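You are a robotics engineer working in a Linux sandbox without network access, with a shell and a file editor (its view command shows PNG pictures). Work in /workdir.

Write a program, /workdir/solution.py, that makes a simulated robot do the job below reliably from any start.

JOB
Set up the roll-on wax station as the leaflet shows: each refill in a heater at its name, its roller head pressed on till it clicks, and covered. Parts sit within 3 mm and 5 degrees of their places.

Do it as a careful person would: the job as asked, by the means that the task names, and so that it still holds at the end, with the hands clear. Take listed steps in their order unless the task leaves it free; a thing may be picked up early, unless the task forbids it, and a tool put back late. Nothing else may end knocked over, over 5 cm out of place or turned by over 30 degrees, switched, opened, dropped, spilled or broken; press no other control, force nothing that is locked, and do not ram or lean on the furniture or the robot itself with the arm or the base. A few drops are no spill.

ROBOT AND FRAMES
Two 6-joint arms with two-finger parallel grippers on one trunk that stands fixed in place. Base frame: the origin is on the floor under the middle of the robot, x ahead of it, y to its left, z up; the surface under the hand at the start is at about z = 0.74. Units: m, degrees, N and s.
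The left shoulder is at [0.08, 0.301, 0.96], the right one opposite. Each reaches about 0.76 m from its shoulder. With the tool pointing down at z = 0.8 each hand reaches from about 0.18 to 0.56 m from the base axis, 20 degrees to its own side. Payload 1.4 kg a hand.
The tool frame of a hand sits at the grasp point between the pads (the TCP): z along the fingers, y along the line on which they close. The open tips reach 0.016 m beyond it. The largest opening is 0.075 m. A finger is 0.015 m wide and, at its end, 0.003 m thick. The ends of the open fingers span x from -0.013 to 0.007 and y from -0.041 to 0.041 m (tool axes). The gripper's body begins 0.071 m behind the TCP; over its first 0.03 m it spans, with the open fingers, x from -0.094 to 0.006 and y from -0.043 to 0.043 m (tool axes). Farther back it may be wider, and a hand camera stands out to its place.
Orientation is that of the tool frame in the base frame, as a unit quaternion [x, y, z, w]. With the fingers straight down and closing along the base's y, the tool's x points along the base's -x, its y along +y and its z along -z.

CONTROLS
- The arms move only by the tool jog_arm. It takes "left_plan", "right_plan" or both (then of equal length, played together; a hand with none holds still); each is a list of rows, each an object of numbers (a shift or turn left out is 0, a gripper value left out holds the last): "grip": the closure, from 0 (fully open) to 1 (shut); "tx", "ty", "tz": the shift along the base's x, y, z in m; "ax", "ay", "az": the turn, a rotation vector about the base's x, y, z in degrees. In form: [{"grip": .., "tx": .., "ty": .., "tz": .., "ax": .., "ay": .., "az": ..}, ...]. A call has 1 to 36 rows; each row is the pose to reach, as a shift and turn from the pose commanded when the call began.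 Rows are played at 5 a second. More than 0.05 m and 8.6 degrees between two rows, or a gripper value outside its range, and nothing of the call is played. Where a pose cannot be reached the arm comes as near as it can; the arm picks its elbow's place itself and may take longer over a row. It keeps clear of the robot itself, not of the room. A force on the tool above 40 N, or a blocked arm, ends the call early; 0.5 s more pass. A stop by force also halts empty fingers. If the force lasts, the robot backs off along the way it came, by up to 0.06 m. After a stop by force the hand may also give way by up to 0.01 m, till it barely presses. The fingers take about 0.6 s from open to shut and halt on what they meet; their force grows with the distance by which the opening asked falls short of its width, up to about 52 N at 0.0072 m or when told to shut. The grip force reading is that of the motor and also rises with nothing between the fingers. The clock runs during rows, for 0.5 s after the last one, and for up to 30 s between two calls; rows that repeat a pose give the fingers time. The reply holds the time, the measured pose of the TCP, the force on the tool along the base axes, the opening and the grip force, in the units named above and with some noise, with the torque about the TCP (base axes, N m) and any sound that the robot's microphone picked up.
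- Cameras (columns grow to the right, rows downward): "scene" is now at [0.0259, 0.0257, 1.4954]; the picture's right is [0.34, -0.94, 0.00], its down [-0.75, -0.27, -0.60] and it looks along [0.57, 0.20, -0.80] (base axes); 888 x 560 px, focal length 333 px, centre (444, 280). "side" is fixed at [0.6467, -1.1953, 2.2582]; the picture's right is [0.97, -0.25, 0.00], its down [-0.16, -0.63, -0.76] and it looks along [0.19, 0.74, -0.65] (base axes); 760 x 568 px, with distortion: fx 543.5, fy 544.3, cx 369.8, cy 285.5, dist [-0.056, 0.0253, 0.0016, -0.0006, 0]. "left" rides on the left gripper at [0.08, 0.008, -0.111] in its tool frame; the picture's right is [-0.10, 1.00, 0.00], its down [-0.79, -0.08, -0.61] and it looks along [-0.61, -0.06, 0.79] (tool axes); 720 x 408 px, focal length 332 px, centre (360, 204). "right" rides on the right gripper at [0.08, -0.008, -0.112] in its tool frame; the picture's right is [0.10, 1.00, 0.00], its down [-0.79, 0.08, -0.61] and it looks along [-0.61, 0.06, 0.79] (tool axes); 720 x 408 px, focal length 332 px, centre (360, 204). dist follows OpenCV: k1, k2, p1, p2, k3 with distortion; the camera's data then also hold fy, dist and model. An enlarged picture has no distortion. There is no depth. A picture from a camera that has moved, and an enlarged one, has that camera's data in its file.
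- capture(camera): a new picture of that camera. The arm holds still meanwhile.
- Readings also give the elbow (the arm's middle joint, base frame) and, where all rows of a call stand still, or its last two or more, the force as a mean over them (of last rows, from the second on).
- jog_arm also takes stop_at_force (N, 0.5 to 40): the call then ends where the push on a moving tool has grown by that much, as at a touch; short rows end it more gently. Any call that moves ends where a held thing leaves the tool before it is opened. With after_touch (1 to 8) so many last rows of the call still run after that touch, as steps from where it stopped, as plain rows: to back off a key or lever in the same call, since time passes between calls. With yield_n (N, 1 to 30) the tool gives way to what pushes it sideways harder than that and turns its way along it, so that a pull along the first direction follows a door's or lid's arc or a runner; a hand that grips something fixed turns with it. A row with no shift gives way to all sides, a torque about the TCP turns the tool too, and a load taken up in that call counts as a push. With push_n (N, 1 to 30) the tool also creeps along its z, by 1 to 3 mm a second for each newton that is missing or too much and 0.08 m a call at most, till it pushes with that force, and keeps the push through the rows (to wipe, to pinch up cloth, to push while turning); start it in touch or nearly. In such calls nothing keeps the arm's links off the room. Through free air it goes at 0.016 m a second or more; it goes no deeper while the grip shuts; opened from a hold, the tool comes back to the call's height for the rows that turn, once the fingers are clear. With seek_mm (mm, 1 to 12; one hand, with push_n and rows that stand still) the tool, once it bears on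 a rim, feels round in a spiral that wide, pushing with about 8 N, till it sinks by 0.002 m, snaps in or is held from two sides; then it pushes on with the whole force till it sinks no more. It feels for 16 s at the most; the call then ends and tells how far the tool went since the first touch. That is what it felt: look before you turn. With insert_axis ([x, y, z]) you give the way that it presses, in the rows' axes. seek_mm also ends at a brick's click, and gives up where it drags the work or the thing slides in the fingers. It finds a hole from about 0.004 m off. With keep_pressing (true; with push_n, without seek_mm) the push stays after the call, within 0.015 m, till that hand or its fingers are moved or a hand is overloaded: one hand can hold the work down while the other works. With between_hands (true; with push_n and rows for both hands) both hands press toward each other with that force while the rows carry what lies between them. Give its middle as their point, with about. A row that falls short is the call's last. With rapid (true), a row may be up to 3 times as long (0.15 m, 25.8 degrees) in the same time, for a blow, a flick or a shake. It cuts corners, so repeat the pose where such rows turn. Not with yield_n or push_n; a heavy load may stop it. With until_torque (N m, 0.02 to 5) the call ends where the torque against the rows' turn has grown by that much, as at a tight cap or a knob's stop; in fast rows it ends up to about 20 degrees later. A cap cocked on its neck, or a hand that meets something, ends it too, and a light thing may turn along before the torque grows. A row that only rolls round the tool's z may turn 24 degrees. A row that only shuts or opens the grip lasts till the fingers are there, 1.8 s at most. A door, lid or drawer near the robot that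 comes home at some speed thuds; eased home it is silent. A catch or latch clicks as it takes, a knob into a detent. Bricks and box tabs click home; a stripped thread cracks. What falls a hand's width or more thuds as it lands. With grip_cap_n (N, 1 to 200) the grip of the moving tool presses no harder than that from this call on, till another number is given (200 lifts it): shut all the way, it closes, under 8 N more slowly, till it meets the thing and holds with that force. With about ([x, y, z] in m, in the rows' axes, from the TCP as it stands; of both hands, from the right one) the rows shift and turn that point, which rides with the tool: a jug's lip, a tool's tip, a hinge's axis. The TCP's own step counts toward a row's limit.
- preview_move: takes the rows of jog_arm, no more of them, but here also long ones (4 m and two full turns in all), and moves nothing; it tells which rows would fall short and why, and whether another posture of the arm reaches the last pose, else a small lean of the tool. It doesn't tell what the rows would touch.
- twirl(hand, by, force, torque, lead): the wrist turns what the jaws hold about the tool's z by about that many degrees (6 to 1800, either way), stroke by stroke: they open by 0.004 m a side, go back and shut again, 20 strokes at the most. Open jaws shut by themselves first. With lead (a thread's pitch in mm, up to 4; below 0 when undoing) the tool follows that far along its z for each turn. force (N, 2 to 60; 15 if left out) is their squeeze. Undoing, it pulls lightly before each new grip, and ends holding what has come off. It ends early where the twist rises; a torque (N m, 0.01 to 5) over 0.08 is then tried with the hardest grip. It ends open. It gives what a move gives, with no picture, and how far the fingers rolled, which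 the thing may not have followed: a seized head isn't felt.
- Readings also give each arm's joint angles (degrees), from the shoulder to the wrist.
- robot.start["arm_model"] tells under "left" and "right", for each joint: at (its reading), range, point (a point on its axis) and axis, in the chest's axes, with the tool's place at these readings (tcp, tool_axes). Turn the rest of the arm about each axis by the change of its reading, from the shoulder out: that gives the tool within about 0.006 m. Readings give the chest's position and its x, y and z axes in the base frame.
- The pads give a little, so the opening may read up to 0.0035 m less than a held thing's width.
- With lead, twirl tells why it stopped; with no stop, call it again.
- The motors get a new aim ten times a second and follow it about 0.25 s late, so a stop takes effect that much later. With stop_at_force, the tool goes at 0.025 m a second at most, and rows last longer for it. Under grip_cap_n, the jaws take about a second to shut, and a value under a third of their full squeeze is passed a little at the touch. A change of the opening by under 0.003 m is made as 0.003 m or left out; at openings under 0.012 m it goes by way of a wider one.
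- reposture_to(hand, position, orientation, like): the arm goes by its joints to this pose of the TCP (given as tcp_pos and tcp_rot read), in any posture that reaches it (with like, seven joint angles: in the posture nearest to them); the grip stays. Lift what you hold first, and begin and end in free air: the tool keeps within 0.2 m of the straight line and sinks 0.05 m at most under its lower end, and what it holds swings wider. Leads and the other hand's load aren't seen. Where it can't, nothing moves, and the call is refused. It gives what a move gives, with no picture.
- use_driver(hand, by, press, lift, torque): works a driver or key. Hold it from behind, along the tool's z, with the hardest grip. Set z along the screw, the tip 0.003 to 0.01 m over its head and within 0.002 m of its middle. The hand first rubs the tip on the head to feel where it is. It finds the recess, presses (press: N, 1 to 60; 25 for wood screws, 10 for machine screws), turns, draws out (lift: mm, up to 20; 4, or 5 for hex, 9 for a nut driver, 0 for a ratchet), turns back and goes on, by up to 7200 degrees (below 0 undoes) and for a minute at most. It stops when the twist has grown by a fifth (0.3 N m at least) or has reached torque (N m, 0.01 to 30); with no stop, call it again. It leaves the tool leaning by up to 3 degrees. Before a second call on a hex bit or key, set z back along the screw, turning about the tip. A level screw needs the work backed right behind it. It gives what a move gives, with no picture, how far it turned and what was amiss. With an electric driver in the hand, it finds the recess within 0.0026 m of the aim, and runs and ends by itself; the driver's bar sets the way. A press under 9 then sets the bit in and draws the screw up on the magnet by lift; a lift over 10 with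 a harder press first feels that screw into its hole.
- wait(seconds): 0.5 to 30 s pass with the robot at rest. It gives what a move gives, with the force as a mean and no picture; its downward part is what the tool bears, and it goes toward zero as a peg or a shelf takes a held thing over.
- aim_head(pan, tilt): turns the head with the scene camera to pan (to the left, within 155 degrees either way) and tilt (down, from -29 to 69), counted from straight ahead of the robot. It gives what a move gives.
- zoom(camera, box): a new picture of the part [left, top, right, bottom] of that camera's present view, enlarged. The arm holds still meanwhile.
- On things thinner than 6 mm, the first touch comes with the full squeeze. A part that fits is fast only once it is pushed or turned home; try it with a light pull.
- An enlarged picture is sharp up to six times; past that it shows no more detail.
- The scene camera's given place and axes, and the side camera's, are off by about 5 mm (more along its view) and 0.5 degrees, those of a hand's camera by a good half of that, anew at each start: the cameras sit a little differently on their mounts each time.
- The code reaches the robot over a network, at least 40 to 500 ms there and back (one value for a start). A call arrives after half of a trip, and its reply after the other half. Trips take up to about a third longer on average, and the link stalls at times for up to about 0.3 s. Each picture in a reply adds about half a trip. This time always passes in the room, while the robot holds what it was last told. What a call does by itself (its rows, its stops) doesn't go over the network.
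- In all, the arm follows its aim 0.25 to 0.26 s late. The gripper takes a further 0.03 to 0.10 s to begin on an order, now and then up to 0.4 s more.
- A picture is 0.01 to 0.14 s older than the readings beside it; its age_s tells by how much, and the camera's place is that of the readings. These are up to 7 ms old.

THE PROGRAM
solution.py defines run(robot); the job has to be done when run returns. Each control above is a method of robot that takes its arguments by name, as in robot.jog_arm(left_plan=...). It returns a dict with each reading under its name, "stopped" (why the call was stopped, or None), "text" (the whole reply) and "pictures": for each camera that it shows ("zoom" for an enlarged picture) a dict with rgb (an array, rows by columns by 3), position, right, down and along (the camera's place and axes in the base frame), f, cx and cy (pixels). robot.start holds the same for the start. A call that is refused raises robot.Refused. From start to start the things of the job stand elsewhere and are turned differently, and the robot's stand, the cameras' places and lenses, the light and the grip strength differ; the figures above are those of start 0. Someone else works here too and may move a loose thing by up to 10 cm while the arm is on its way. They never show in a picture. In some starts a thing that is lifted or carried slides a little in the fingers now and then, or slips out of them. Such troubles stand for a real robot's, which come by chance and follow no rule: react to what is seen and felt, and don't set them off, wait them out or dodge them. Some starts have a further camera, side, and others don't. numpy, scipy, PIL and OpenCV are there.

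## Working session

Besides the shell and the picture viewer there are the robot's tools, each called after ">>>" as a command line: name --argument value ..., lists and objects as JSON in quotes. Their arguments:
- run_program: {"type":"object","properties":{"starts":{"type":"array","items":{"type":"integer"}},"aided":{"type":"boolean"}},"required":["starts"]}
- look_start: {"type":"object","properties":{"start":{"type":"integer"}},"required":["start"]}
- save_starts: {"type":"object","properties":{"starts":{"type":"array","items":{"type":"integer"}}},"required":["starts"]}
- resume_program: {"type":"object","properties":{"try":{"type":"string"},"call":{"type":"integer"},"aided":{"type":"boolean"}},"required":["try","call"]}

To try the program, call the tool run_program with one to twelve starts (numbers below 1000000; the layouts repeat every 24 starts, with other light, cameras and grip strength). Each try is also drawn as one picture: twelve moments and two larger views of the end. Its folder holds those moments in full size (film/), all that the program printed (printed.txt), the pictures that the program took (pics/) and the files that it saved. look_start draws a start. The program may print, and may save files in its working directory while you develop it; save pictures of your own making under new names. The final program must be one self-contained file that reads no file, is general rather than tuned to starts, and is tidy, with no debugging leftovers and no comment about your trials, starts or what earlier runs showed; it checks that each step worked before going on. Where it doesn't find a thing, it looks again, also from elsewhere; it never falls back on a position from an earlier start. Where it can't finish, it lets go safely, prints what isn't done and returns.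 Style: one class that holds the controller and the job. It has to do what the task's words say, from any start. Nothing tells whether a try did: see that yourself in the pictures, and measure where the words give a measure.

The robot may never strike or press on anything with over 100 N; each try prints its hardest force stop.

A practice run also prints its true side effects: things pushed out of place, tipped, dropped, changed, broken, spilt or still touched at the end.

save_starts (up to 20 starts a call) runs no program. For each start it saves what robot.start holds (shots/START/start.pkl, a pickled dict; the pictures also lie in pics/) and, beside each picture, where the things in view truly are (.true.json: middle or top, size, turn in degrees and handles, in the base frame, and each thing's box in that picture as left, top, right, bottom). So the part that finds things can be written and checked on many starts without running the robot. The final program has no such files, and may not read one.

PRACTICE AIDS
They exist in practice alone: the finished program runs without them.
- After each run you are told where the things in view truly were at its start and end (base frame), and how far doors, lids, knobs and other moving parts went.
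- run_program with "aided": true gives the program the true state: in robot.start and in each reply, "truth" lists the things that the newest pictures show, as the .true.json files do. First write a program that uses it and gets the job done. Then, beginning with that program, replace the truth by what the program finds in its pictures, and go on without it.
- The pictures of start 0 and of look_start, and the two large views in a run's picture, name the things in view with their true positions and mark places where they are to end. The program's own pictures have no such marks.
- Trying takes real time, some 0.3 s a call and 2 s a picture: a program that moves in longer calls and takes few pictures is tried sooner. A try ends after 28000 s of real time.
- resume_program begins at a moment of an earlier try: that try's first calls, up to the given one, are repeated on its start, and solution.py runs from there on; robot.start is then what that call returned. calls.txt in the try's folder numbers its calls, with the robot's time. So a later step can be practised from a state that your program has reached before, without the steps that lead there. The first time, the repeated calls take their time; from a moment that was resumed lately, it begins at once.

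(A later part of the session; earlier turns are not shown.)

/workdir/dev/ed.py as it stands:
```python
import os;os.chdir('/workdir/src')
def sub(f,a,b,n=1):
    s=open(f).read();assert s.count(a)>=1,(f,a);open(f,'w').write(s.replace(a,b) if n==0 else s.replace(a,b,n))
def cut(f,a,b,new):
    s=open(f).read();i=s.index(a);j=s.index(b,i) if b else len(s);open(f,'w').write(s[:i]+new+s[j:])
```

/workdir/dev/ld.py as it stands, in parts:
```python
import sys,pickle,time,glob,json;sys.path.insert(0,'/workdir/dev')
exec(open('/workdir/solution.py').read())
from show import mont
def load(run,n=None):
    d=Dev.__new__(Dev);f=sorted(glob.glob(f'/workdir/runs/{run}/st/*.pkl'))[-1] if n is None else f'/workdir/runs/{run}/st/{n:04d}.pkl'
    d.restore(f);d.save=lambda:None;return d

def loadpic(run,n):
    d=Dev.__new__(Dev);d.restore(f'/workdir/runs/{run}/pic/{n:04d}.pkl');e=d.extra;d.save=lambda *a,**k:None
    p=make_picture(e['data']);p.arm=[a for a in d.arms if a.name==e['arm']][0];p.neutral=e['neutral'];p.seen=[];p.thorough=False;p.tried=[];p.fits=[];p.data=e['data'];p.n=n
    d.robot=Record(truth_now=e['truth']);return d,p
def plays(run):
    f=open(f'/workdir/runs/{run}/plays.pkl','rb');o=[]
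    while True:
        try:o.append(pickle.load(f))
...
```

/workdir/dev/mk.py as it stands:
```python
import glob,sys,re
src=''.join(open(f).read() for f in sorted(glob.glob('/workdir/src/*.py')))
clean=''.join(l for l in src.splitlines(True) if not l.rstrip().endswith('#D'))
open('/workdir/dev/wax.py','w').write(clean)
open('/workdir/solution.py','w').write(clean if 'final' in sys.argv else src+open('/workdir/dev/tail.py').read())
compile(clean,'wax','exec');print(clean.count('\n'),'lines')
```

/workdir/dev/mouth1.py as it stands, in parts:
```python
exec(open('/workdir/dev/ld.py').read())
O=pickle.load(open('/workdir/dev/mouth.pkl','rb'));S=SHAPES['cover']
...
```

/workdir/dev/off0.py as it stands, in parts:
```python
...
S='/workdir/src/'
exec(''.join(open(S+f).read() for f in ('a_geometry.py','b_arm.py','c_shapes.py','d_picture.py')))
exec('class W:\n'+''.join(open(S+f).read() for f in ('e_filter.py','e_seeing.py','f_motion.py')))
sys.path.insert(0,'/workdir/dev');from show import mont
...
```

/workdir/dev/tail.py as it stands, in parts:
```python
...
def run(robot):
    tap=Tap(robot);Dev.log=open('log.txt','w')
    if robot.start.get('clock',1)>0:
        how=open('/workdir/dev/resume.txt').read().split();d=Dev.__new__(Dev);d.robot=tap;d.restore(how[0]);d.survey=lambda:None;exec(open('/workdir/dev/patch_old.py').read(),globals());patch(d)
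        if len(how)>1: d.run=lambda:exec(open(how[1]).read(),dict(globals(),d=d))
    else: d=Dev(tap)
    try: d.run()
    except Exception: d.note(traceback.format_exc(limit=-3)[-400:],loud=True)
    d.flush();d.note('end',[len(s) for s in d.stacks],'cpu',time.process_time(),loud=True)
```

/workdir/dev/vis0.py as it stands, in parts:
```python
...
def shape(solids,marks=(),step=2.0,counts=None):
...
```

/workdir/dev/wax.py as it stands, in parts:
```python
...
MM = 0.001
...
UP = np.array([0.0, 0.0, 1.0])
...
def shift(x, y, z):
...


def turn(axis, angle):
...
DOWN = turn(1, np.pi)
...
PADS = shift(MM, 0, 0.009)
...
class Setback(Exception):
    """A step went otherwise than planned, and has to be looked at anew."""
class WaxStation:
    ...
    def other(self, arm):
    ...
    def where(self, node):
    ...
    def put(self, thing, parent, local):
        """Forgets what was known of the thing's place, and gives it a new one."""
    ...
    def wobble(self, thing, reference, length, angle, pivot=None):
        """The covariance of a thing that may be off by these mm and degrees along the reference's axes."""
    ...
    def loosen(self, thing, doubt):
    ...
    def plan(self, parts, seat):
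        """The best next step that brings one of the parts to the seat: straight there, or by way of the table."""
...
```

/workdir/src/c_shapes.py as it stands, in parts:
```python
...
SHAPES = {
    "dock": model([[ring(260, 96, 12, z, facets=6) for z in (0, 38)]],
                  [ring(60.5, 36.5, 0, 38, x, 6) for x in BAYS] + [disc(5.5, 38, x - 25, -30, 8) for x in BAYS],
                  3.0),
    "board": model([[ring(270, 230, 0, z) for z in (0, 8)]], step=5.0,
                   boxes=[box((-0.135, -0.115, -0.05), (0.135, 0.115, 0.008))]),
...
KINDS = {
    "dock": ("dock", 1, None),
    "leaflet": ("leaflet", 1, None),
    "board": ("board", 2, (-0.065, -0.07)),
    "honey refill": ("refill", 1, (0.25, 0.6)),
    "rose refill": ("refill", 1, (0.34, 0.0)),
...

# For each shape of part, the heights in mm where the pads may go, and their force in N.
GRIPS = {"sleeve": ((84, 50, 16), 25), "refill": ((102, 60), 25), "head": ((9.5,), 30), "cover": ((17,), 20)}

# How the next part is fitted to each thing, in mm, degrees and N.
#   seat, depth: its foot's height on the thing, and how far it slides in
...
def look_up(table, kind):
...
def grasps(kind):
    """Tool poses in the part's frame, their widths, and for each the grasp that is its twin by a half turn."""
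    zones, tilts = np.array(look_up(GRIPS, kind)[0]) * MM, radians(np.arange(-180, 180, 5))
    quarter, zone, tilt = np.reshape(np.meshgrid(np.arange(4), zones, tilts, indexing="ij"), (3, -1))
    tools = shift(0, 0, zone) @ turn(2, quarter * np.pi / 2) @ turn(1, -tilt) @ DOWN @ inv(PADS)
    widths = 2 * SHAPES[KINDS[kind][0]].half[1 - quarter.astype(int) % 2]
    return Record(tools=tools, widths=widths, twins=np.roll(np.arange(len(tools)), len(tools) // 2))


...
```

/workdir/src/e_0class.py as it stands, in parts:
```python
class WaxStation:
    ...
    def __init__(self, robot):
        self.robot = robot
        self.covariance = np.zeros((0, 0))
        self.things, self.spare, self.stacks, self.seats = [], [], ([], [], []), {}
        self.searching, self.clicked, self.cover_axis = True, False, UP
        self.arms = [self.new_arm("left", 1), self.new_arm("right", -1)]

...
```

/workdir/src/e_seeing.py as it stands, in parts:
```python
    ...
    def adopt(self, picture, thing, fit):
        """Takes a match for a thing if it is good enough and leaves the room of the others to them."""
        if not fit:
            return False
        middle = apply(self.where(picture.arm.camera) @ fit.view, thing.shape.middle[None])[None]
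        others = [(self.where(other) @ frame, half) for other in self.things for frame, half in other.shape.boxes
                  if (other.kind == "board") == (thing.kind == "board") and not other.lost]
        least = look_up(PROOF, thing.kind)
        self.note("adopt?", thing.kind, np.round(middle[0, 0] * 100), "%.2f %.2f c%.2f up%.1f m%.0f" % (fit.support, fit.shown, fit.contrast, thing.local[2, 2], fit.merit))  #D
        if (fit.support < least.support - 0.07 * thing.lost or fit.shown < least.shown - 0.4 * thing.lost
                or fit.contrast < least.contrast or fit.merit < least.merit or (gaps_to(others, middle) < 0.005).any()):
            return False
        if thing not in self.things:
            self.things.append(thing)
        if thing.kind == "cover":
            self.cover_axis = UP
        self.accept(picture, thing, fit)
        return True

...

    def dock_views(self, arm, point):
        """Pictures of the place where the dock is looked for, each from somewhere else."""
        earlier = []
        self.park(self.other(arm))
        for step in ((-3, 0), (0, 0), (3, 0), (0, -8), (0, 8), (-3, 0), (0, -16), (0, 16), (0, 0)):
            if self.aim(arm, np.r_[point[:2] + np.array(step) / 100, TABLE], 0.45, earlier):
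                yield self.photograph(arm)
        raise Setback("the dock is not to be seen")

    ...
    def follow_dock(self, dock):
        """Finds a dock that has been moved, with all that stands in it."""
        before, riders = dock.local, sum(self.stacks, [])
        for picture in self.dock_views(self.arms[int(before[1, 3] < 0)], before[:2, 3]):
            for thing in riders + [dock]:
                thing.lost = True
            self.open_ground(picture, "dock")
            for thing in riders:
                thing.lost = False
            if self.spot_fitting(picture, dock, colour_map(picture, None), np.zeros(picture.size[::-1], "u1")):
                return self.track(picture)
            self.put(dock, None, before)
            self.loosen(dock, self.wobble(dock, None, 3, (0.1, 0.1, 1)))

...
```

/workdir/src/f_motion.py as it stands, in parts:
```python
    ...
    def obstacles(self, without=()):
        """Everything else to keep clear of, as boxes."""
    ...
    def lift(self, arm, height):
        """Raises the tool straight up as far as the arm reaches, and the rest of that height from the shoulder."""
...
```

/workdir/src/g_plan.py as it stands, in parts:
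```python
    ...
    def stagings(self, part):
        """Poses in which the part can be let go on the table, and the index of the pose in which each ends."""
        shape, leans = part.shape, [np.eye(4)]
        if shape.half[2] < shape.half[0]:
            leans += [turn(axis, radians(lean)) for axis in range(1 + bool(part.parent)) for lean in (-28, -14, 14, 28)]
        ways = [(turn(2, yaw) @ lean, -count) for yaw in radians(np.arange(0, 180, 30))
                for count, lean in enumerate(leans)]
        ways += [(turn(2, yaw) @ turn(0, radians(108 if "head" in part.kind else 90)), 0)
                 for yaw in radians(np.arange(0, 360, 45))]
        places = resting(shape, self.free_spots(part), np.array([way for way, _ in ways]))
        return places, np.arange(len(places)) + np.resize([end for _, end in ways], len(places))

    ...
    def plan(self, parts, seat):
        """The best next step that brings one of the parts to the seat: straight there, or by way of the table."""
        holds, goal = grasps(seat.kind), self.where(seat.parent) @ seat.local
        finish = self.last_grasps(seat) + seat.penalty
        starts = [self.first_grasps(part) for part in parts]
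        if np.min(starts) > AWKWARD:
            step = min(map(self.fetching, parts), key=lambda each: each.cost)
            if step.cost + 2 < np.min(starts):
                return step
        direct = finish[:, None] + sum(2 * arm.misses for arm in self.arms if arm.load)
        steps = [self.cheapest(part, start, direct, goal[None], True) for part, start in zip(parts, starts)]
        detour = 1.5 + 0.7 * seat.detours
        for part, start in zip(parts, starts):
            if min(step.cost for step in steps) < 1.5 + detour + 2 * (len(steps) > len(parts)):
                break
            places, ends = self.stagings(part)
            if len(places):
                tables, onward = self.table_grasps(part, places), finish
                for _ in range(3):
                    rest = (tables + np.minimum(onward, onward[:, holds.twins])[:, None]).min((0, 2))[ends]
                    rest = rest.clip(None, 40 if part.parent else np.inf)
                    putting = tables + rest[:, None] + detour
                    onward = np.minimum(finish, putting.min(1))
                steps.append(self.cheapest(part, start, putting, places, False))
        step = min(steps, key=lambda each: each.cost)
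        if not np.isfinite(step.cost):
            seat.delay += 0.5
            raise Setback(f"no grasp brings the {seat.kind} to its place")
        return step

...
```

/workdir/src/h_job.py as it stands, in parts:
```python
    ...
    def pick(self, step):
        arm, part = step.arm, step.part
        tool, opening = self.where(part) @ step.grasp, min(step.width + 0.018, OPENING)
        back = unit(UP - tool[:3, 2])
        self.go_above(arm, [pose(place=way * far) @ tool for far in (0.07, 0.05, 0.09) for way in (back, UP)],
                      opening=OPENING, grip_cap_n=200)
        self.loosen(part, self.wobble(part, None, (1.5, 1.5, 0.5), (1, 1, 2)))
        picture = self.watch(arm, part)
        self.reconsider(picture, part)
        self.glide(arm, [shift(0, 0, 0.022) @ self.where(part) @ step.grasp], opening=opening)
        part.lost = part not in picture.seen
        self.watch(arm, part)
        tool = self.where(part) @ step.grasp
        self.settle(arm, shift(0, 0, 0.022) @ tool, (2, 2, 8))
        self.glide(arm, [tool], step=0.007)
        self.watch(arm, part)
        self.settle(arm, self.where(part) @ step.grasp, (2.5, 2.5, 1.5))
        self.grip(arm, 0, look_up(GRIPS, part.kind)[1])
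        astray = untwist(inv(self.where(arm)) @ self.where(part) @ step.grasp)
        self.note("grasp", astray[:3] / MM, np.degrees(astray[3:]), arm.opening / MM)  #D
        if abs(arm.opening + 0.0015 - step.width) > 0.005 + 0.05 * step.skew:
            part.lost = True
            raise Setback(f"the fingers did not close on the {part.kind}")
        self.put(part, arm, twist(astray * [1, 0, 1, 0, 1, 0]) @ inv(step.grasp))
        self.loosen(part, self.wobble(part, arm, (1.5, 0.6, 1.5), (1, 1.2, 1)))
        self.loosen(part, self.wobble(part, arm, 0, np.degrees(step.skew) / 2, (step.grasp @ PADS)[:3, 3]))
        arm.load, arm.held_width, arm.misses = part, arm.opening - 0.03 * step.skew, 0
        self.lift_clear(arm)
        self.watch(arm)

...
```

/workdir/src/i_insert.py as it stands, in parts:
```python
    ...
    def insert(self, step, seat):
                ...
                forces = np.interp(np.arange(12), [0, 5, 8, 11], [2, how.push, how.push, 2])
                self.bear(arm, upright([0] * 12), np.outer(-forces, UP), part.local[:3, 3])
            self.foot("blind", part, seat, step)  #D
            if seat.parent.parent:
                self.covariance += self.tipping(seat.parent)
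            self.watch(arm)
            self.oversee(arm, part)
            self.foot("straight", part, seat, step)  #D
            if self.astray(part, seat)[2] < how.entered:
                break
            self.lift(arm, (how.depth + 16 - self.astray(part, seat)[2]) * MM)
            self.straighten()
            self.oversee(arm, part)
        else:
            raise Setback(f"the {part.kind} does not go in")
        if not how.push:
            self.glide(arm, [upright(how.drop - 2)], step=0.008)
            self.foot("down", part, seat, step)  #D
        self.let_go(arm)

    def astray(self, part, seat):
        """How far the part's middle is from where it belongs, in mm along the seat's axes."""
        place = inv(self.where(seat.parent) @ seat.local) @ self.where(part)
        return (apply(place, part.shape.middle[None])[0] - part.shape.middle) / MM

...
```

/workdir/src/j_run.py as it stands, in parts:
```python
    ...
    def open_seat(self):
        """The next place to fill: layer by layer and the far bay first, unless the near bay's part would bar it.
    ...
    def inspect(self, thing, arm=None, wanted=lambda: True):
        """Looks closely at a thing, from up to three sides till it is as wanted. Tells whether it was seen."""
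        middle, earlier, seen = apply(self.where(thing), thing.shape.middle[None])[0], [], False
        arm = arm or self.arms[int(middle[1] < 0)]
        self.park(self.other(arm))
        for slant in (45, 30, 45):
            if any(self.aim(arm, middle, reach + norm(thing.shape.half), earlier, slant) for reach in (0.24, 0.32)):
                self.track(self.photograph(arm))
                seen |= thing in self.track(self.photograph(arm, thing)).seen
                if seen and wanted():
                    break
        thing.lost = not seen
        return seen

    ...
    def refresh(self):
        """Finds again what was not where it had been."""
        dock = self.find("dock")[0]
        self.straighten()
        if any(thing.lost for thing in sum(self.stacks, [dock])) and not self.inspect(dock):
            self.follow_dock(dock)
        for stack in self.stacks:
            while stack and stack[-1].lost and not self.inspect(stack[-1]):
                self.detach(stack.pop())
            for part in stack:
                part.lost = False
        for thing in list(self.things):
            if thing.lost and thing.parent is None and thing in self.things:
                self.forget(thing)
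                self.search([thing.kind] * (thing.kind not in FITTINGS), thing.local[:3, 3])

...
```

```bash
cd /workdir/src && python3 - <<'E'
exec(open('../dev/ed.py').read())
cut('c_shapes.py','# For each shape of part, the heights','# How the next part','''# For each shape of part: the heights in mm where the pads may go, their force in N, and the turns about its x in
# degrees after which it can be laid down.
GRIPS = {
    "sleeve": Record(heights=(84, 50, 16), force=25, rolls=[90]),
    "refill": Record(heights=(102, 60), force=25, rolls=[90]),
    "head": Record(heights=[9.5], force=30, rolls=[108]),
    "cover": Record(heights=[17], force=20, rolls=[90, 180]),
}

''')
cut('c_shapes.py','    zones, tilts = np.array','    return Record(tools=tools, widths=widths, twins','''    shape, heights = SHAPES[KINDS[kind][0]], np.array(look_up(GRIPS, kind).heights) * MM
    quarter, height, tilt = np.reshape(np.meshgrid(np.arange(4), heights, radians(np.arange(-180, 180, 5)),
                                                   indexing="ij"), (3, -1))
    if shape.lookalikes:
        height = np.where(np.cos(tilt) < -0.45, 2 * shape.middle[2] - height, height)
    tools = shift(0, 0, height) @ turn(2, quarter * np.pi / 2) @ turn(1, -tilt) @ DOWN @ inv(PADS)
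    widths = 2 * shape.half[1 - quarter.astype(int) % 2]
''')
sub('h_job.py','look_up(GRIPS, part.kind)[1]','look_up(GRIPS, part.kind).force')
sub('g_plan.py','''        ways += [(turn(2, yaw) @ turn(0, radians(108 if "head" in part.kind else 90)), 0)
                 for yaw in radians(np.arange(0, 360, 45))]''','''        ways += [(turn(2, yaw) @ turn(0, roll), 0) for yaw in radians(np.arange(0, 360, 45))
                 for roll in radians(look_up(GRIPS, part.kind).rolls)]''')
sub('i_insert.py','''        for _ in range(3):
            boxes = self.obstacles([seat.parent])''','''        heights = []
        for _ in range(3):
            boxes = self.obstacles([seat.parent])''')
sub('i_insert.py','''            if self.astray(part, seat)[2] < how.entered:
                break
            self.lift(arm, (how.depth + 16 - self.astray(part, seat)[2]) * MM)''','''            heights.append(self.astray(part, seat)[2])
            if heights[-1] < how.entered:
                break
            self.lift(arm, (how.depth + 16 - heights[-1]) * MM)''')
sub('i_insert.py','''        else:
            raise Setback(f"the {part.kind} does not go in")''','''        else:
            if part.kind == "cover" and min(heights) > how.depth + 4.5:
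                self.turn_over(part)
            raise Setback(f"the {part.kind} does not go in")''')
sub('i_insert.py','''    def astray(self''','''    def turn_over(self, cover):
        """A cover that stays on top of the roller is not open below: takes another of its faces for the open one."""
        self.cover_turns += 1
        self.put(cover, cover.parent, cover.local @ cover.shape.lookalikes[self.cover_turns % 2])
        self.loosen(cover, self.wobble(cover, cover.parent, 1, 1.5))

    def astray(self''')
sub('e_0class.py','''        self.searching, self.clicked, self.cover_axis = True, False, UP''','''        self.searching, self.clicked, self.cover_axis, self.cover_turns = True, False, UP, 0''')
E
cd ..; grep -n GRIPS src/*; cat dev/patch_old.py; cat src/f_motion.py
```

```text
src/c_shapes.py:176:GRIPS = {
src/c_shapes.py:218:    shape, heights = SHAPES[KINDS[kind][0]], np.array(look_up(GRIPS, kind).heights) * MM
src/g_plan.py:67:                 for roll in radians(look_up(GRIPS, part.kind).rolls)]
src/h_job.py:54:        self.grip(arm, 0, look_up(GRIPS, part.kind).force)
def patch(d):
    if not hasattr(d,'clicked'): d.clicked=False
    for s in d.seats.values():
        if not hasattr(s,'pressed'): s.pressed=0
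        if np.ndim(s.penalty) and s.penalty.shape[-1] not in (1,len(grasps(s.kind).tools)): s.penalty=0
    for t in d.things:
        if np.ndim(t.penalty) and t.kind not in FITTINGS and t.penalty.shape[-1] not in (1,len(grasps(t.kind).tools)): t.penalty=np.zeros((2,1))
    for a in d.arms:
        side=a.side
        a.rest=inverse(shift(0.24, 0.14 * side, 0.08) @ turn(2, radians(-27 * side)) @ turn(1, radians(-45)) @ DOWN)[0]
    return d
_patch0=patch
def patch(d):
    _patch0(d)
    if not hasattr(d,'cover_axis'): d.cover_axis=UP
    for a in d.arms:
        if not hasattr(a,'adrift'): a.adrift=False;a.angles=None
    return d
_patch1=patch
def patch(d):
    _patch1(d)
    d.seats={}
    for bay,st in enumerate(d.stacks):
        for t in st:
            if not hasattr(t,'home'): t.home=shift(*((BAYS[bay]*MM,6*MM) if t.kind=='sleeve' else (0,0)),look_up(FITS,t.parent.kind).seat*MM)@turn(2,np.pi*(t.local[0,0]<0))
    return d

_patch2=patch
def patch(d):
    _patch2(d)
    for a in d.arms:
        if not hasattr(a,'misses'): a.misses=0
    return d
    # Moving

    def call(self, control, **arguments):
        """Uses a control and takes in its readings."""
        try:
            reply = getattr(self.robot, control)(**arguments)
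        except self.robot.Refused as refusal:
            raise Setback(f"the robot refused: {refusal}") from refusal
        self.clicked |= any(sound in str(reply.get("heard")) for sound in ("snap", "click"))
        for arm in self.arms:
            if f"{arm.name}_tcp_pos" in reply:
                self.take_reading(arm, self.read_tool(arm.name, reply))
                arm.opening, arm.angles = reply[f"{arm.name}_gripper_width"], reply[f"{arm.name}_joint angles"]
        return reply

    @staticmethod
    def read_tool(hand, reply):
        return pose(Rotation.from_quat(reply[f"{hand}_tcp_rot"]).as_matrix(), reply[f"{hand}_tcp_pos"])

    def take_reading(self, arm, tool):
        joints = inverse(inv(arm.base) @ tool)[0]
        kept = np.exp(-abs(joints - arm.joints).max() / FADING)
        slots = arm.slots[REMAINDER]
        arm.error[REMAINDER] *= kept
        self.covariance[slots] *= kept[:, None]
        self.covariance[:, slots] *= kept
        self.covariance[slots, slots] += (1 - kept ** 2) * ARM_DOUBT[REMAINDER] ** 2
        arm.joints = joints

    def solve(self, arm, tool):
        """The readings at which the true tool has that pose, and their distance from the limits."""
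        joints, margin = inverse(inv(self.shoulder(arm, arm.error)) @ tool)
        joints = joints - deviation(joints, 0, arm.error)
        return joints, np.minimum(margin, np.minimum(joints - LOWEST, HIGHEST - joints).min(-1))

    def play(self, arm, commands, opening=None, **options):
        """Plays joint commands as rows, with more rows where the steps would be too long; then sets the opening."""
        path = np.vstack([arm.command, commands])
        while True:
            steps = offset(forward(path[1:]), forward(path[:-1]))
            long = np.flatnonzero((norm(steps[:, :3], axis=1) > 0.048) | (norm(steps[:, 3:], axis=1) > radians(8.3)))
            if not len(long):
                break
            path = np.insert(path, long + 1, (path[long] + path[long + 1]) / 2, 0)
        for first in range(1, len(path), 35):
            batch = path[first:first + 35]
            rows = [dict(zip(("tx", "ty", "tz", "ax", "ay", "az"), np.r_[row[:3], np.degrees(row[3:])].tolist()))
                    for row in offset(forward(batch), forward(arm.command))]
            if opening is not None and first + 35 >= len(path):
                rows.append(dict(rows[-1], grip=float(np.clip(1 - opening / OPENING, 0, 1))))
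            reply = self.call("jog_arm", **{f"{arm.name}_plan": rows}, **options)
            self.played(arm, path[first - 1:first + 35], reply)  #D
            arm.command = batch[-1]
            for each in self.arms if reply["stopped"] else ():
                each.command = each.joints.copy()
            arm.adrift |= bool(reply["stopped"]) or "out of reach" in reply["text"]
            if arm.load and ("left the tool" in (reply["stopped"] or "") or arm.opening < arm.held_width - 0.006):
                part = self.unload(arm)
                part.lost = True
                raise Setback(f"the {part.kind} has slipped from the fingers")
            if reply["stopped"]:
                raise Setback(f"the {arm.name} arm was {reply['stopped']}")
        return reply

    def anchor(self, arm):
        """Sends an arm that was stopped to where it is, so that its commanded pose is known again."""
        if arm.adrift:
            self.play(self.other(arm), [self.other(arm).joints])
            joints, tool = arm.joints, arm.base @ forward(arm.joints)
            reply = self.call("reposture_to", hand=arm.name, position=tool[:3, 3].tolist(), like=list(arm.angles),
                              orientation=Rotation.from_matrix(tool[:3, :3]).as_quat().tolist())
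            self.note("anchored", np.degrees(arm.joints - joints), reply["text"][:60])  #D
            arm.adrift = bool(reply["stopped"])
            arm.command = (arm.joints if arm.adrift else joints).copy()

    def unload(self, arm):
        """Takes what the hand held to stay where it is."""
        part, arm.load = arm.load, None
        self.detach(part)
        return part

    def detach(self, part):
        self.put(part, None, self.where(part))
        self.loosen(part, self.wobble(part, None, 3, 3))

    def follow(self, arm, path, start=None, **options):
        """Leads the joints along a path, each with the head start that its friction takes."""
        lead, commands = np.clip((arm.command - arm.joints) / FRICTION, -1, 1), []
        last = arm.joints if start is None else start
        for joints in path:
            lead = np.clip(lead + (joints - last) / radians(0.1), -1, 1)
            commands.append(joints + lead * FRICTION)
            last = joints
        return self.play(arm, commands, **options)

    def balls(self, arm, joints, opening):
        """Centres and radii of balls that cover the arm and its hand."""
        links = frames(joints + deviation(joints, 0, arm.error))
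        base, hand = self.shoulder(arm, arm.error), hand_balls(round(opening, 3))
        centres, radii = arm_balls(links)
        return apply(base, np.concatenate([apply(links[-1], hand[:, :3]), centres], -2)), np.r_[hand[:, 3], radii]

    def floors(self):
        """The table and the boards, as boxes: (pose of the middle, half the size)."""
        return [TABLE_TOP] + [(board.local @ frame, half) for board in self.find("board")
                              for frame, half in board.shape.boxes]

    def obstacles(self, without=()):
        """Everything else to keep clear of, as boxes."""
        boxes = ROOM + [UNSEEN_PARTS] * self.searching + [UNSEEN_LEAFLET] * self.missing("leaflet")
        for thing in self.things:
            if thing not in without and thing.parent not in self.arms and thing.kind != "board":
                place = self.where(thing)
                boxes = boxes + [(place @ frame, half) for frame, half in thing.shape.boxes]
        return boxes

    def clearance(self, arm, joints, opening, boxes, planned=False):
        """For each of these postures, now or as planned for later, the gaps to the floors, the arms and each box."""
        centres, radii = self.balls(arm, joints, opening)
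        floors = self.floors()
        gaps = gaps_to(floors + boxes, centres, radii)
        if arm.load and not planned:
            skins = apply(self.true_tool(arm, joints) @ arm.load.local, arm.load.shape.skin)
            gaps = np.minimum(gaps, gaps_to(floors + boxes, skins))
        camera = centres[:, len(hand_balls(0)) - 1, None]
        own = (norm(camera - centres[:, -12:-3], axis=-1) - radii[-12:-3]).min(1) - 0.02
        other = self.other(arm)
        theirs, their_radii = self.balls(other, other.rest if planned else other.joints, other.opening)
        near = norm(centres[:, radii > 0.012, None] - theirs[their_radii > 0.012], axis=-1)
        near = (near - their_radii[their_radii > 0.012]).min((1, 2)) - 0.08
        return np.c_[gaps[:, :len(floors)].min(1), own, near, gaps[:, len(floors):]]

    def route(self, arm, goal):
        """A free path of the joints to the goal, raised at its ends where need be, or None."""
        boxes, ends = self.obstacles(), np.array([arm.joints, goal])
        gaps = self.clearance(arm, ends, arm.opening, boxes)
        lifted = ends
        for height in (0.02, 0.04, 0.06):
            joints, margin = inverse(shift(0, 0, height) @ forward(ends))
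            lifted = np.where(margin[:, None] > 0, joints, lifted)
        raised = [ends, lifted] + [lifted + radians([0, -back, fold, 0, 0, 0])
                                   for back, fold in ((7, 0), (16, 0), (28, 5), (42, 20))]
        best, least = None, 0.02
        for first, second in sorted(np.ndindex(6, 6), key=sum):
            corners = np.array([ends[0], raised[min(first, 1)][0], raised[first][0], raised[second][1],
                                raised[min(second, 1)][1], goal]).clip(LOWEST + 0.01, HIGHEST - 0.01)
            path = np.concatenate([np.linspace(a, b, 12) for a, b in zip(corners, corners[1:])])
            steps = offset(forward(path[1:]), forward(path[:-1]))
            way = np.r_[0, np.cumsum(np.maximum(norm(steps[:, :3], axis=1), norm(steps[:, 3:], axis=1) * 0.3))]
            share = np.linspace(0, 1, int(way[-1] / 0.03) + 3)[1:]
            share = way[-1] * share - min(way[-1], 0.3) * 0.11 * np.sin(2 * np.pi * share)
            path = np.transpose([np.interp(share, way, column) for column in path.T])
            needed = np.minimum(gaps[0] + 0.1 * share[:, None], gaps[1] + 0.1 * (way[-1] - share[:, None]))
            found = self.clearance(arm, path, arm.opening, boxes)
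            short = (np.minimum(needed, 0.03) - 0.005 - found).max()
            if short <= 0:
                return path
            if short < least and (found > np.minimum(gaps.min(0), 0.006) - 2 * MM).all():
                best, least = path, short
        return best

    def travel(self, arm, goal, **options):
        path = self.route(arm, goal)
        if path is None:
            raise Setback(f"the {arm.name} arm finds no free way")
        self.follow(arm, path, **options)

    def park(self, arm):
        if abs(arm.joints - arm.rest).max() > radians(6):
            self.travel(arm, arm.rest)

    def aim(self, arm, point, reach, earlier, slant=0):
        """Takes the hand's camera to a free place above the point, away from the earlier ones, and adds it to them."""
        around, steep, spin = np.reshape(np.meshgrid(radians(np.arange(0, 360, 20)), radians([12, 24, 36, 48, 58]),
                                                     radians(np.arange(0, 360, 20))), (3, -1))
        cameras = (pose(place=point) @ turn(2, around) @ turn(1, steep) @ shift(0, 0, reach) @ DOWN @ turn(2, spin)
                   @ turn(0, radians(-18)))
        joints, margin = self.solve(arm, cameras @ inv(arm.camera.local))
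        cost = abs(steep - radians(slant)) + 0.25 * abs(joints - arm.joints).max(1) + 0.2 * abs(joints[:, 4:]).sum(1)
        for place in earlier:
            cost += 1.5 * np.exp(-(norm(cameras[:, :3, 3] - place, axis=1) / (0.45 * reach)) ** 2)
        usable = np.flatnonzero(margin > radians(4))
        if len(usable):
            usable = usable[self.clearance(arm, joints[usable], arm.opening, self.obstacles()).min(1) > 0.035]
        for choice in usable[np.argsort(cost[usable])][:8]:
            path = self.route(arm, joints[choice])
            if path is not None:
                self.follow(arm, path, opening=None if arm.load else 0.004)
                earlier.append(self.where(arm.camera)[:3, 3])
                return True
        return False

    def glide(self, arm, tools, step=0.012, **options):
        """Moves the true tool in straight lines through these poses."""
        path, last = [], self.true_tool(arm, arm.joints)
        for tool in tools:
            motion = offset(tool, last)
            count = int(max(norm(motion[:3]), norm(motion[3:]) * 0.2) / step) + 1
            path.append(between(last, tool, np.arange(1, count + 1) / count))
            last = tool
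        joints, margin = self.solve(arm, np.concatenate(path))
        if margin.min() < radians(-4):
            raise Setback(f"the {arm.name} arm does not reach")
        return self.follow(arm, joints, **options)

    def lift(self, arm, height):
        """Raises the tool straight up as far as the arm reaches, and the rest of that height from the shoulder."""
        tools = shift(0, 0, np.linspace(0, height, 9)[1:]) @ self.where(arm)
        reached = np.cumprod(self.solve(arm, tools)[1] > 0.01).sum()
        if reached:
            self.glide(arm, [tools[reached - 1]])
        if reached < 6:
            self.follow(arm, arm.joints - np.outer(np.arange(1, 9 - reached) * height / 4, np.eye(6)[1]))

    def lift_clear(self, arm):
        """Raises what the hand holds until it is free of all that it stood in."""
        heights = np.arange(0.05, 0.14, 0.02)
        skins = apply(shift(0, 0, heights) @ self.where(arm.load), arm.load.shape.skin)
        self.lift(arm, heights[np.argmax(gaps_to(self.obstacles(), skins).min(1).clip(None, 0.008))])

    def settle(self, arm, tool, tolerance, point=(0, 0, 0), tries=4):
        """Works off what friction has left of the way, till the point of the tool is within the tolerance."""
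        for _ in range(tries):
            miss = apply(tool, np.array([point])) - apply(self.where(arm), np.array([point]))
            if (abs(miss) < np.array(tolerance) * MM).all():
                break
            wanted, margin = self.solve(arm, tool)
            error, lag = wanted - arm.joints, arm.command - arm.joints
            if margin < radians(-4) or norm(miss) > 0.025:
                raise Setback(f"the {arm.name} arm does not reach")
            push = np.where(error * lag > 0, np.maximum(abs(lag), FRICTION), FRICTION)
            self.play(arm, [np.where(abs(error) > radians(0.12), wanted + np.sign(error) * push, arm.command)])

    def grip(self, arm, opening, squeeze=200):
        return self.play(arm, [arm.command], opening=opening, grip_cap_n=squeeze)
```

```bash
cd /workdir && grep -v "hover\|ready\|blind" runs/034_start52/log.txt | awk -F'[][ ]' '/^\[/{n=$2} n>=205 && n<=356' | cut -c1-150 | grep -v "pic [0-9]* [a-z]*: $" | head -120
```

```text
[205 693s]    sits? [ 0.1 -0.2  1.5] [-0.3  0.5] T[0.584, -0.122, 0.825] y-178 t0
      pic 205 left: +dock 0.92/0.39/2.6; +hone 0.93/0.50/1.9; +rose 0.83/0.82/2.9; rose 0.81/0.81/0.8; +slee 0.93/0.84/1.3; +slee 0.90/0.66/0.7; +slee
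[205 693s] plan rose refill [ 53. -35.  75.] up 1.0 right FINAL cost 0.5 w25 tilt pick 20 put 20
[207 700s] reconsider rose refill 0.95/0.74 m67 > 0.95/0.80 m72 c0.56 dz1.00
      pic 207 right: +boar 0.92/0.30/0.5; +rose 0.95/0.79/0.7; +aloe 0.90/0.93/1.6; +wide 0.78/1.00/0.8; wide 0.79/1.00/0.4; rose 0.95/0.74/0.8
      pic 209 right: +boar 0.93/0.30/0.6; +rose 0.92/0.83/1.0; +aloe 0.91/0.67/1.6; +wide 0.79/1.00/0.7; wide 0.79/1.00/0.4
[212 708s] grasp [-1.9  0.5 -1.1] [-0.   0.1  0.4] 24.8
      pic 211 right: +boar 0.95/0.28/0.4; +rose 0.93/0.91/0.3; +aloe 0.92/0.47/1.6; +wide 0.83/1.00/0.9; wide 0.83/1.00/0.5
[214 709s] PRACTICE DOCK SHIFT ('rose', (0.02, -0.08, 20), 'dock')
      pic 214 right: +rose 0.93/0.79/1.1; +boar 0.94/0.28/1.0; +aloe 0.92/0.81/0.8; +wide 0.82/1.00/0.7; wide 0.82/1.00/0.3
      pic 216 right: +rose 0.91/0.81/3.8; +boar 0.95/0.47/1.4; +cove 0.91/0.51/1.2
      pic 217 left: hone 0.26/0.50/2.6; hone 0.43/0.47/3.3; +rose 0.90/0.82/1.4; +aloe 0.92/0.65/1.5; slee 0.09/0.62/2.9; slee 0.27/0.74/5.2; slee 0.3
[219 719s] TROUBLE the sleeve is not where it was
[219 719s] SETBACK the sleeve is not where it was
      pic 219 right: +rose 0.90/0.80/2.0; +boar 0.95/0.40/0.7
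      pic 222 right: +rose 0.90/0.80/2.2; dock 0.24/0.34/2.3; hone 0.26/0.60/3.1; hone 0.33/0.62/3.2; slee 0.10/0.80/1.3; slee 0.08/0.76/2.7; slee 0.2
      pic 223 right: +rose 0.91/0.80/1.6; dock 0.24/0.34/2.5; hone 0.24/0.63/1.9; hone 0.35/0.62/3.4; slee 0.07/0.80/1.4; slee 0.08/0.77/2.9; slee 0.2
      pic 225 right: +rose 0.94/0.78/1.2; dock 0.23/0.70/2.3; dock 0.24/0.74/3.7; hone 0.40/1.00/4.0; hone 0.44/1.00/3.8; slee 0.27/0.55/3.1; slee 0.3
      pic 226 right: +rose 0.94/0.79/1.2; +boar 0.96/0.28/1.0; dock 0.17/0.70/2.3; dock 0.22/0.70/3.1; hone 0.35/1.00/5.0; hone 0.43/1.00/3.9; slee 0.
      pic 228 right: +rose 0.94/0.79/0.6; boar 0.68/0.92/2.0; boar 0.70/0.92/1.4; dock 0.28/0.32/1.6; +aloe 0.89/0.81/1.2; slee 0.28/0.69/3.6; slee 0.
      pic 229 right: +rose 0.94/0.79/0.4; boar 0.68/0.92/1.7; boar 0.69/0.92/1.2; dock 0.24/0.31/0.4; +aloe 0.89/0.81/1.2; slee 0.27/0.69/3.5; slee 0.
[231 743s] adopt? dock [ 49. -11.  76.] 0.96 0.34 c0.53 up1.0 m70
[233 748s] adopt? dock [ 49. -11.  76.] 0.83 0.30 c0.50 up1.0 m45
[235 756s] adopt? dock [ 49. -11.  76.] 0.95 0.33 c0.50 up1.0 m64
[237 763s] adopt? dock [ 49. -11.  76.] 0.89 0.25 c0.50 up1.0 m44
[239 768s] adopt? dock [ 49. -11.  76.] 0.90 0.50 c0.53 up1.0 m79
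[241 773s] adopt? dock [ 51. -11.  76.] 0.79 0.40 c0.47 up1.0 m39
[243 780s] adopt? dock [49. -3. 76.] 0.62 0.62 c0.27 up1.0 m24
[245 787s] adopt? dock [ 49. -11.  76.] 0.84 0.43 c0.46 up1.0 m66
[247 794s] adopt? dock [ 49. -11.  76.] 0.93 0.29 c0.49 up1.0 m56
[247 794s] SETBACK the dock is not to be seen
      pic 250 right: rose 0.82/0.76/4.2; +rose 0.91/0.77/2.0; +boar 0.91/0.41/1.8; dock 0.36/0.41/3.3; dock 0.36/0.41/2.4; hone 0.41/0.30/3.5; +aloe 0
      pic 251 right: +rose 0.91/0.77/0.7; +boar 0.92/0.52/1.5; dock 0.32/0.53/3.4; dock 0.31/0.51/3.4; hone 0.40/0.53/2.4; hone 0.37/0.52/1.6; +aloe 0
      pic 253 right: +rose 0.95/0.77/0.6; +boar 0.96/0.39/0.4; dock 0.18/0.66/3.3; dock 0.24/0.61/4.2; hone 0.55/0.38/3.4; hone 0.53/0.41/2.8; slee 0.
      pic 254 right: +rose 0.95/0.77/0.6; +boar 0.96/0.39/0.8; dock 0.19/0.67/3.5; dock 0.21/0.59/4.4; hone 0.47/0.40/3.7; hone 0.58/0.35/3.2; slee 0.
      pic 256 right: +rose 0.84/0.77/1.9; rose 0.84/0.73/2.0; boar 0.69/0.92/1.9; boar 0.71/0.92/1.3; dock 0.34/0.35/4.0; hone 0.69/0.33/2.6; hone 0.6
      pic 257 right: +rose 0.84/0.77/2.3; rose 0.87/0.72/2.0; boar 0.68/0.91/1.7; boar 0.69/0.92/1.1; dock 0.33/0.34/3.8; hone 0.63/0.33/2.7; hone 0.6
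[259 825s] adopt? dock [ 60. -11.  76.] 0.63 0.40 c0.23 up1.0 m20
[261 830s] adopt? dock [ 49. -11.  76.] 0.88 0.31 c0.53 up1.0 m53
[263 838s] adopt? dock [ 49. -11.  76.] 0.95 0.33 c0.51 up1.0 m65
[265 844s] adopt? dock [ 49. -11.  76.] 0.90 0.26 c0.53 up1.0 m45
[267 850s] adopt? dock [ 49. -11.  76.] 0.90 0.50 c0.55 up1.0 m81
[269 855s] adopt? dock [ 48. -11.  76.] 0.86 0.35 c0.51 up1.0 m44
[271 862s] adopt? dock [ 50. -19.  76.] 0.52 0.43 c0.14 up1.0 m-2
[273 869s] adopt? dock [ 49. -11.  76.] 0.83 0.43 c0.47 up1.0 m65
[275 876s] adopt? dock [ 49. -11.  76.] 0.92 0.30 c0.48 up1.0 m56
[275 876s] SETBACK the dock is not to be seen
      pic 278 right: +rose 0.80/0.76/1.1; rose 0.85/0.72/1.3; +boar 0.91/0.39/1.9; dock 0.36/0.36/2.8; hone 0.44/0.34/3.1; hone 0.47/0.37/3.2; +aloe 0
      pic 279 right: rose 0.78/0.74/0.8; +rose 0.91/0.75/0.9; +boar 0.92/0.47/1.3; dock 0.34/0.47/3.1; dock 0.34/0.44/3.1; hone 0.40/0.35/2.9; hone 0.
      pic 281 right: +rose 0.95/0.76/0.4; +boar 0.96/0.39/0.4; dock 0.16/0.55/1.9; dock 0.19/0.56/3.5; hone 0.26/0.48/3.0; hone 0.34/0.50/4.3; slee 0.
      pic 282 right: +rose 0.95/0.75/0.5; +boar 0.96/0.39/0.6; dock 0.16/0.54/3.3; dock 0.17/0.56/2.6; hone 0.27/0.43/2.9; hone 0.29/0.44/3.6; slee 0.
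      pic 284 right: +rose 0.89/0.75/0.7; boar 0.71/0.92/1.8; boar 0.71/0.92/1.2; dock 0.28/0.46/0.7; dock 0.36/0.52/4.4; +aloe 0.89/0.61/1.1; slee 0.
      pic 285 right: +rose 0.89/0.76/0.4; boar 0.71/0.92/1.5; boar 0.71/0.92/1.2; dock 0.25/0.46/1.0; dock 0.32/0.52/3.8; +aloe 0.90/0.61/1.0; slee 0.
[287 907s] adopt? dock [ 60. -11.  76.] 0.64 0.38 c0.26 up1.0 m21
[289 912s] adopt? dock [ 49. -11.  76.] 0.88 0.25 c0.57 up1.0 m43
[291 920s] adopt? dock [ 49. -11.  76.] 0.94 0.34 c0.49 up1.0 m66
[293 926s] adopt? dock [ 49. -11.  76.] 0.92 0.19 c0.49 up1.0 m35
[295 930s] adopt? dock [ 49. -11.  76.] 0.90 0.51 c0.55 up1.0 m80
[297 937s] adopt? dock [43. -5. 76.] 0.18 0.05 c0.02 up1.0 m-8
[299 941s] adopt? dock [56. -8. 76.] 0.79 0.09 c0.28 up1.0 m11
[301 946s] adopt? dock [ 49. -11.  76.] 0.93 0.32 c0.57 up1.0 m49
[303 954s] adopt? dock [ 49. -11.  76.] 0.90 0.47 c0.54 up1.0 m85
[303 954s] SETBACK the dock is not to be seen
      pic 307 right: rose 0.86/0.78/5.0; +rose 0.92/0.81/1.9; +boar 0.84/0.63/1.2; boar 0.85/0.63/0.5; dock 0.32/0.43/2.8; dock 0.34/0.39/1.8; +aloe 0
      pic 308 right: +rose 0.91/0.83/1.1; +boar 0.81/0.67/1.6; boar 0.83/0.67/0.9; dock 0.32/0.56/2.9; dock 0.33/0.53/2.2; +aloe 0.96/1.00/1.3; slee 0
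      pic 310 right: rose 0.60/0.85/5.2; +rose 0.88/0.71/4.3; +boar 0.94/0.47/0.9; dock 0.17/0.41/2.7; dock 0.17/0.55/4.4; slee 0.16/0.86/3.6; slee 0.
      pic 311 right: +rose 0.89/0.72/1.3; +boar 0.94/0.47/1.0; dock 0.17/0.41/2.1; dock 0.18/0.55/3.9; slee 0.17/0.86/3.1; slee 0.19/0.86/3.7; +narr 0
      pic 313 right: +rose 0.91/0.71/1.9; +boar 0.93/0.44/0.9; dock 0.38/0.47/2.6; dock 0.36/0.40/3.2; +aloe 0.94/1.00/2.2; slee 0.36/0.66/1.3; slee 0
      pic 314 right: +rose 0.92/0.71/1.5; +boar 0.94/0.41/0.8; dock 0.36/0.48/2.0; dock 0.36/0.41/3.3; +aloe 0.93/1.00/1.6; slee 0.36/0.59/1.4; slee 0
[316 980s] adopt? dock [ 49. -11.  76.] 0.88 0.22 c0.53 up1.0 m39
[318 986s] adopt? dock [ 62. -11.  76.] 0.64 0.37 c0.27 up1.0 m20
[320 990s] adopt? dock [ 49. -11.  76.] 0.93 0.33 c0.50 up1.0 m64
[322 998s] adopt? dock [ 51. -10.  76.] 0.63 0.17 c0.28 up1.0 m9
[324 1005s] adopt? dock [ 49. -11.  76.] 0.91 0.51 c0.57 up1.0 m83
[326 1010s] adopt? dock [ 53. -11.  76.] 0.69 0.24 c0.27 up1.0 m18
[328 1015s] adopt? dock [ 50. -10.  75.] 0.68 0.47 c0.24 up1.0 m36
[330 1021s] adopt? dock [ 49. -11.  76.] 0.94 0.33 c0.60 up1.0 m51
[332 1030s] adopt? dock [ 49. -11.  76.] 0.90 0.45 c0.54 up1.0 m84
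[332 1030s] SETBACK the dock is not to be seen
      pic 336 right: +rose 0.90/0.71/0.9; +boar 0.86/0.59/1.5; boar 0.87/0.58/1.2; dock 0.37/0.37/3.7; hone 0.39/0.77/5.6; +aloe 0.93/0.93/1.6; slee 0
      pic 337 right: +rose 0.89/0.71/0.8; +boar 0.83/0.64/0.7; boar 0.85/0.64/0.4; dock 0.37/0.50/3.3; dock 0.30/0.44/3.0; hone 0.13/0.29/2.8; +aloe 0
      pic 339 right: +rose 0.95/0.70/1.7; +boar 0.96/0.41/0.8; dock 0.18/0.55/2.3; dock 0.19/0.59/2.1; +aloe 0.91/0.27/0.3; slee 0.38/0.39/2.4; slee 0
      pic 340 right: +rose 0.95/0.70/1.4; +boar 0.96/0.41/1.2; dock 0.20/0.66/2.3; dock 0.24/0.65/3.9; hone 0.58/0.35/4.3; hone 0.61/0.35/3.6; +aloe 0
[342 1051s] regain rose refill 0.74 None None T[0.405, -0.106, 0.914] y-39 t8
      pic 342 right: rose 0.57/0.69/2.5; rose 0.47/0.70/1.9; rose 0.54/0.78/2.3; rose 0.72/0.40/2.2; rose 0.53/0.46/3.5; rose 0.48/0.52/3.9; rose 0.35
[343 1051s] regain rose refill 0.74 None None T[0.405, -0.106, 0.914] y-39 t7
      pic 343 right: rose 0.54/0.69/2.5; rose 0.55/0.67/1.8; rose 0.45/0.72/1.3; rose 0.43/0.52/1.8; rose 0.55/0.37/5.2; rose 0.46/0.53/3.2; rose 0.32
[345 1080s] adopt? dock [ 49. -11.  76.] 0.89 0.29 c0.49 up1.0 m40
[347 1084s] adopt? dock [ 49. -11.  76.] 0.88 0.34 c0.54 up1.0 m56
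[349 1090s] adopt? dock [ 48. -12.  76.] 0.84 0.17 c0.39 up1.0 m22
[351 1094s] adopt? dock [ 50. -17.  76.] 0.71 0.22 c0.17 up1.0 m20
[353 1106s] STOP stopped in row 4 (right hand): the held thing left the tool; the commanded pose is now the measured one
[353 1106s] TEXT ['heard: thud'] {'heard': 'thud'}
[353 1106s] SETBACK the rose refill has slipped from the fingers
      pic 357 right: +boar 0.86/0.67/1.7; boar 0.87/0.69/1.0; dock 0.37/0.46/3.3; dock 0.39/0.42/3.3; rose 0.36/0.38/3.3; rose 0.39/0.57/4.9; +aloe 0.
      pic 358 right: +boar 0.97/0.31/0.7; +boar 0.87/0.63/1.5; boar 0.88/0.64/1.0; dock 0.28/0.57/2.3; dock 0.31/0.55/3.9; rose 0.32/0.32/3.1; rose 0.
      pic 360 right: +boar 0.96/0.35/0.6; dock 0.21/0.82/3.2; dock 0.25/0.84/3.9; hone 0.44/0.53/3.2; hone 0.46/0.54/2.6; slee 0.27/0.92/1.9; slee 0.2
      pic 361 right: +boar 0.96/0.35/0.5; dock 0.22/0.93/2.6; dock 0.26/0.97/4.2; hone 0.44/1.00/2.5; hone 0.45/1.00/2.7; slee 0.24/0.93/4.0; slee 0.2
      pic 363 right: +boar 0.96/0.42/0.8; +boar 0.97/0.28/1.7; dock 0.34/0.72/2.4; dock 0.36/0.72/1.2; +aloe 0.93/0.93/1.7; slee 0.16/0.81/4.3; slee 0
      pic 364 right: +boar 0.95/0.42/1.3; dock 0.36/0.71/2.0; dock 0.35/0.71/1.5; +aloe 0.94/0.93/1.3; slee 0.16/0.81/4.5; slee 0.16/0.83/3.9; slee 0.
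```

```bash
cd /workdir/src && python3 - <<'E'
exec(open('../dev/ed.py').read())
sub('e_seeing.py','''        others = [(self.where(other) @ frame, half) for other in self.things for frame, half in other.shape.boxes
                  if (other.kind == "board") == (thing.kind == "board") and not other.lost]''','''        riders = sum(self.stacks, []) if thing.kind == "dock" else []
        others = [(self.where(other) @ frame, half) for other in self.things for frame, half in other.shape.boxes
                  if (other.kind == "board") == (thing.kind == "board") and not other.lost and other not in riders]''')
sub('e_seeing.py','''        for picture in self.dock_views(self.arms[int(before[1, 3] < 0)], before[:2, 3]):''','''        for picture in self.dock_views(self.lookout(before[:2, 3]), before[:2, 3]):''')
sub('e_seeing.py','''    def dock_views(self''','''    def lookout(self, point):
        """The arm to look at a point with: the one on its side, unless what that holds is in the way."""
        arm = self.arms[int(point[1] < 0)]
        return self.other(arm) if arm.load else arm

    def dock_views(self''')
sub('j_run.py','''arm = arm or self.arms[int(middle[1] < 0)]''','''arm = arm or self.lookout(middle)''')
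sub('j_run.py','''        if any(thing.lost for thing in sum(self.stacks, [dock])) and not self.inspect(dock):
            self.follow_dock(dock)
''','''        if any(thing.lost for thing in sum(self.stacks, [dock])):
            self.searching = True
            if not self.inspect(dock):
                self.follow_dock(dock)
            self.searching = False
''')
E
cd ..; cat >> dev/patch_old.py <<'E'
_patch3=patch
def patch(d):
    _patch3(d)
    if not hasattr(d,'cover_turns'): d.cover_turns=0
    return d
E
python3 dev/mk.py; cat > /tmp/t.py <<'E'
exec(open('/workdir/dev/ld.py').read());exec(open('/workdir/dev/patch_old.py').read())
for n in (697,759,):
  for k in (0,1):
    try: d=load('034_start49',n)
    except Exception as x: print(x,os.listdir('/workdir/runs/034_start49/st'));continue
    patch(d);d.robot=Record(truth_now=[]);d.cover_turns=k
    arm=[a for a in d.arms if a.load][0];part=arm.load;d.turn_over(part);seat=d.open_seat()
    for _ in range(5):
        t=time.time();s=d.plan([part],seat)
        if s.final: break
        arm.load=None;d.put(part,None,s.place@s.flip);seat.detours+=1
E
OMP_NUM_THREADS=1 python3 /tmp/t.py
```

```text
1993 lines
[697 1741s] plan cover [54. -5. 98.] up -1.0 right stage [ 42. -22.  76.] cost 5.6 w49 tilt pick -28 put -25
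[697 1741s] plan cover [ 42. -22.  76.] up -1.0 left stage [45. 13. 76.] cost 4.7 w49 tilt pick 55 put -35
[697 1741s] plan cover [45. 13. 76.] up 0.0 right FINAL cost 1.9 w49 tilt pick 55 put -35
[697 1741s] plan cover [54. -4. 97.] up -0.1 right stage [ 46. -30.  75.] cost 2.6 w49 tilt pick -28 put 37
[697 1741s] plan cover [ 46. -30.  75.] up 0.9 right FINAL cost 1.6 w49 tilt pick 17 put 45
[759 1862s] plan cover [55. -4. 99.] up -1.0 right stage [44. 12. 77.] cost 5.7 w25 tilt pick 38 put 40
[759 1862s] plan cover [44. 12. 77.] up -1.0 left stage [45. 21. 76.] cost 4.7 w49 tilt pick 60 put -30
[759 1862s] plan cover [45. 21. 76.] up 0.0 right FINAL cost 1.9 w49 tilt pick 55 put -35
[759 1862s] plan cover [55. -6. 98.] up 0.0 right stage [ 47. -29.  76.] cost 3.6 w49 tilt pick 36 put 35
[759 1862s] plan cover [ 47. -29.  76.] up 0.0 right FINAL cost 2.0 w49 tilt pick -40 put 50
```

```bash
cd /workdir && echo "/workdir/runs/034_start49/st/0646.pkl" > dev/resume.txt
```

```text
(no output)
```

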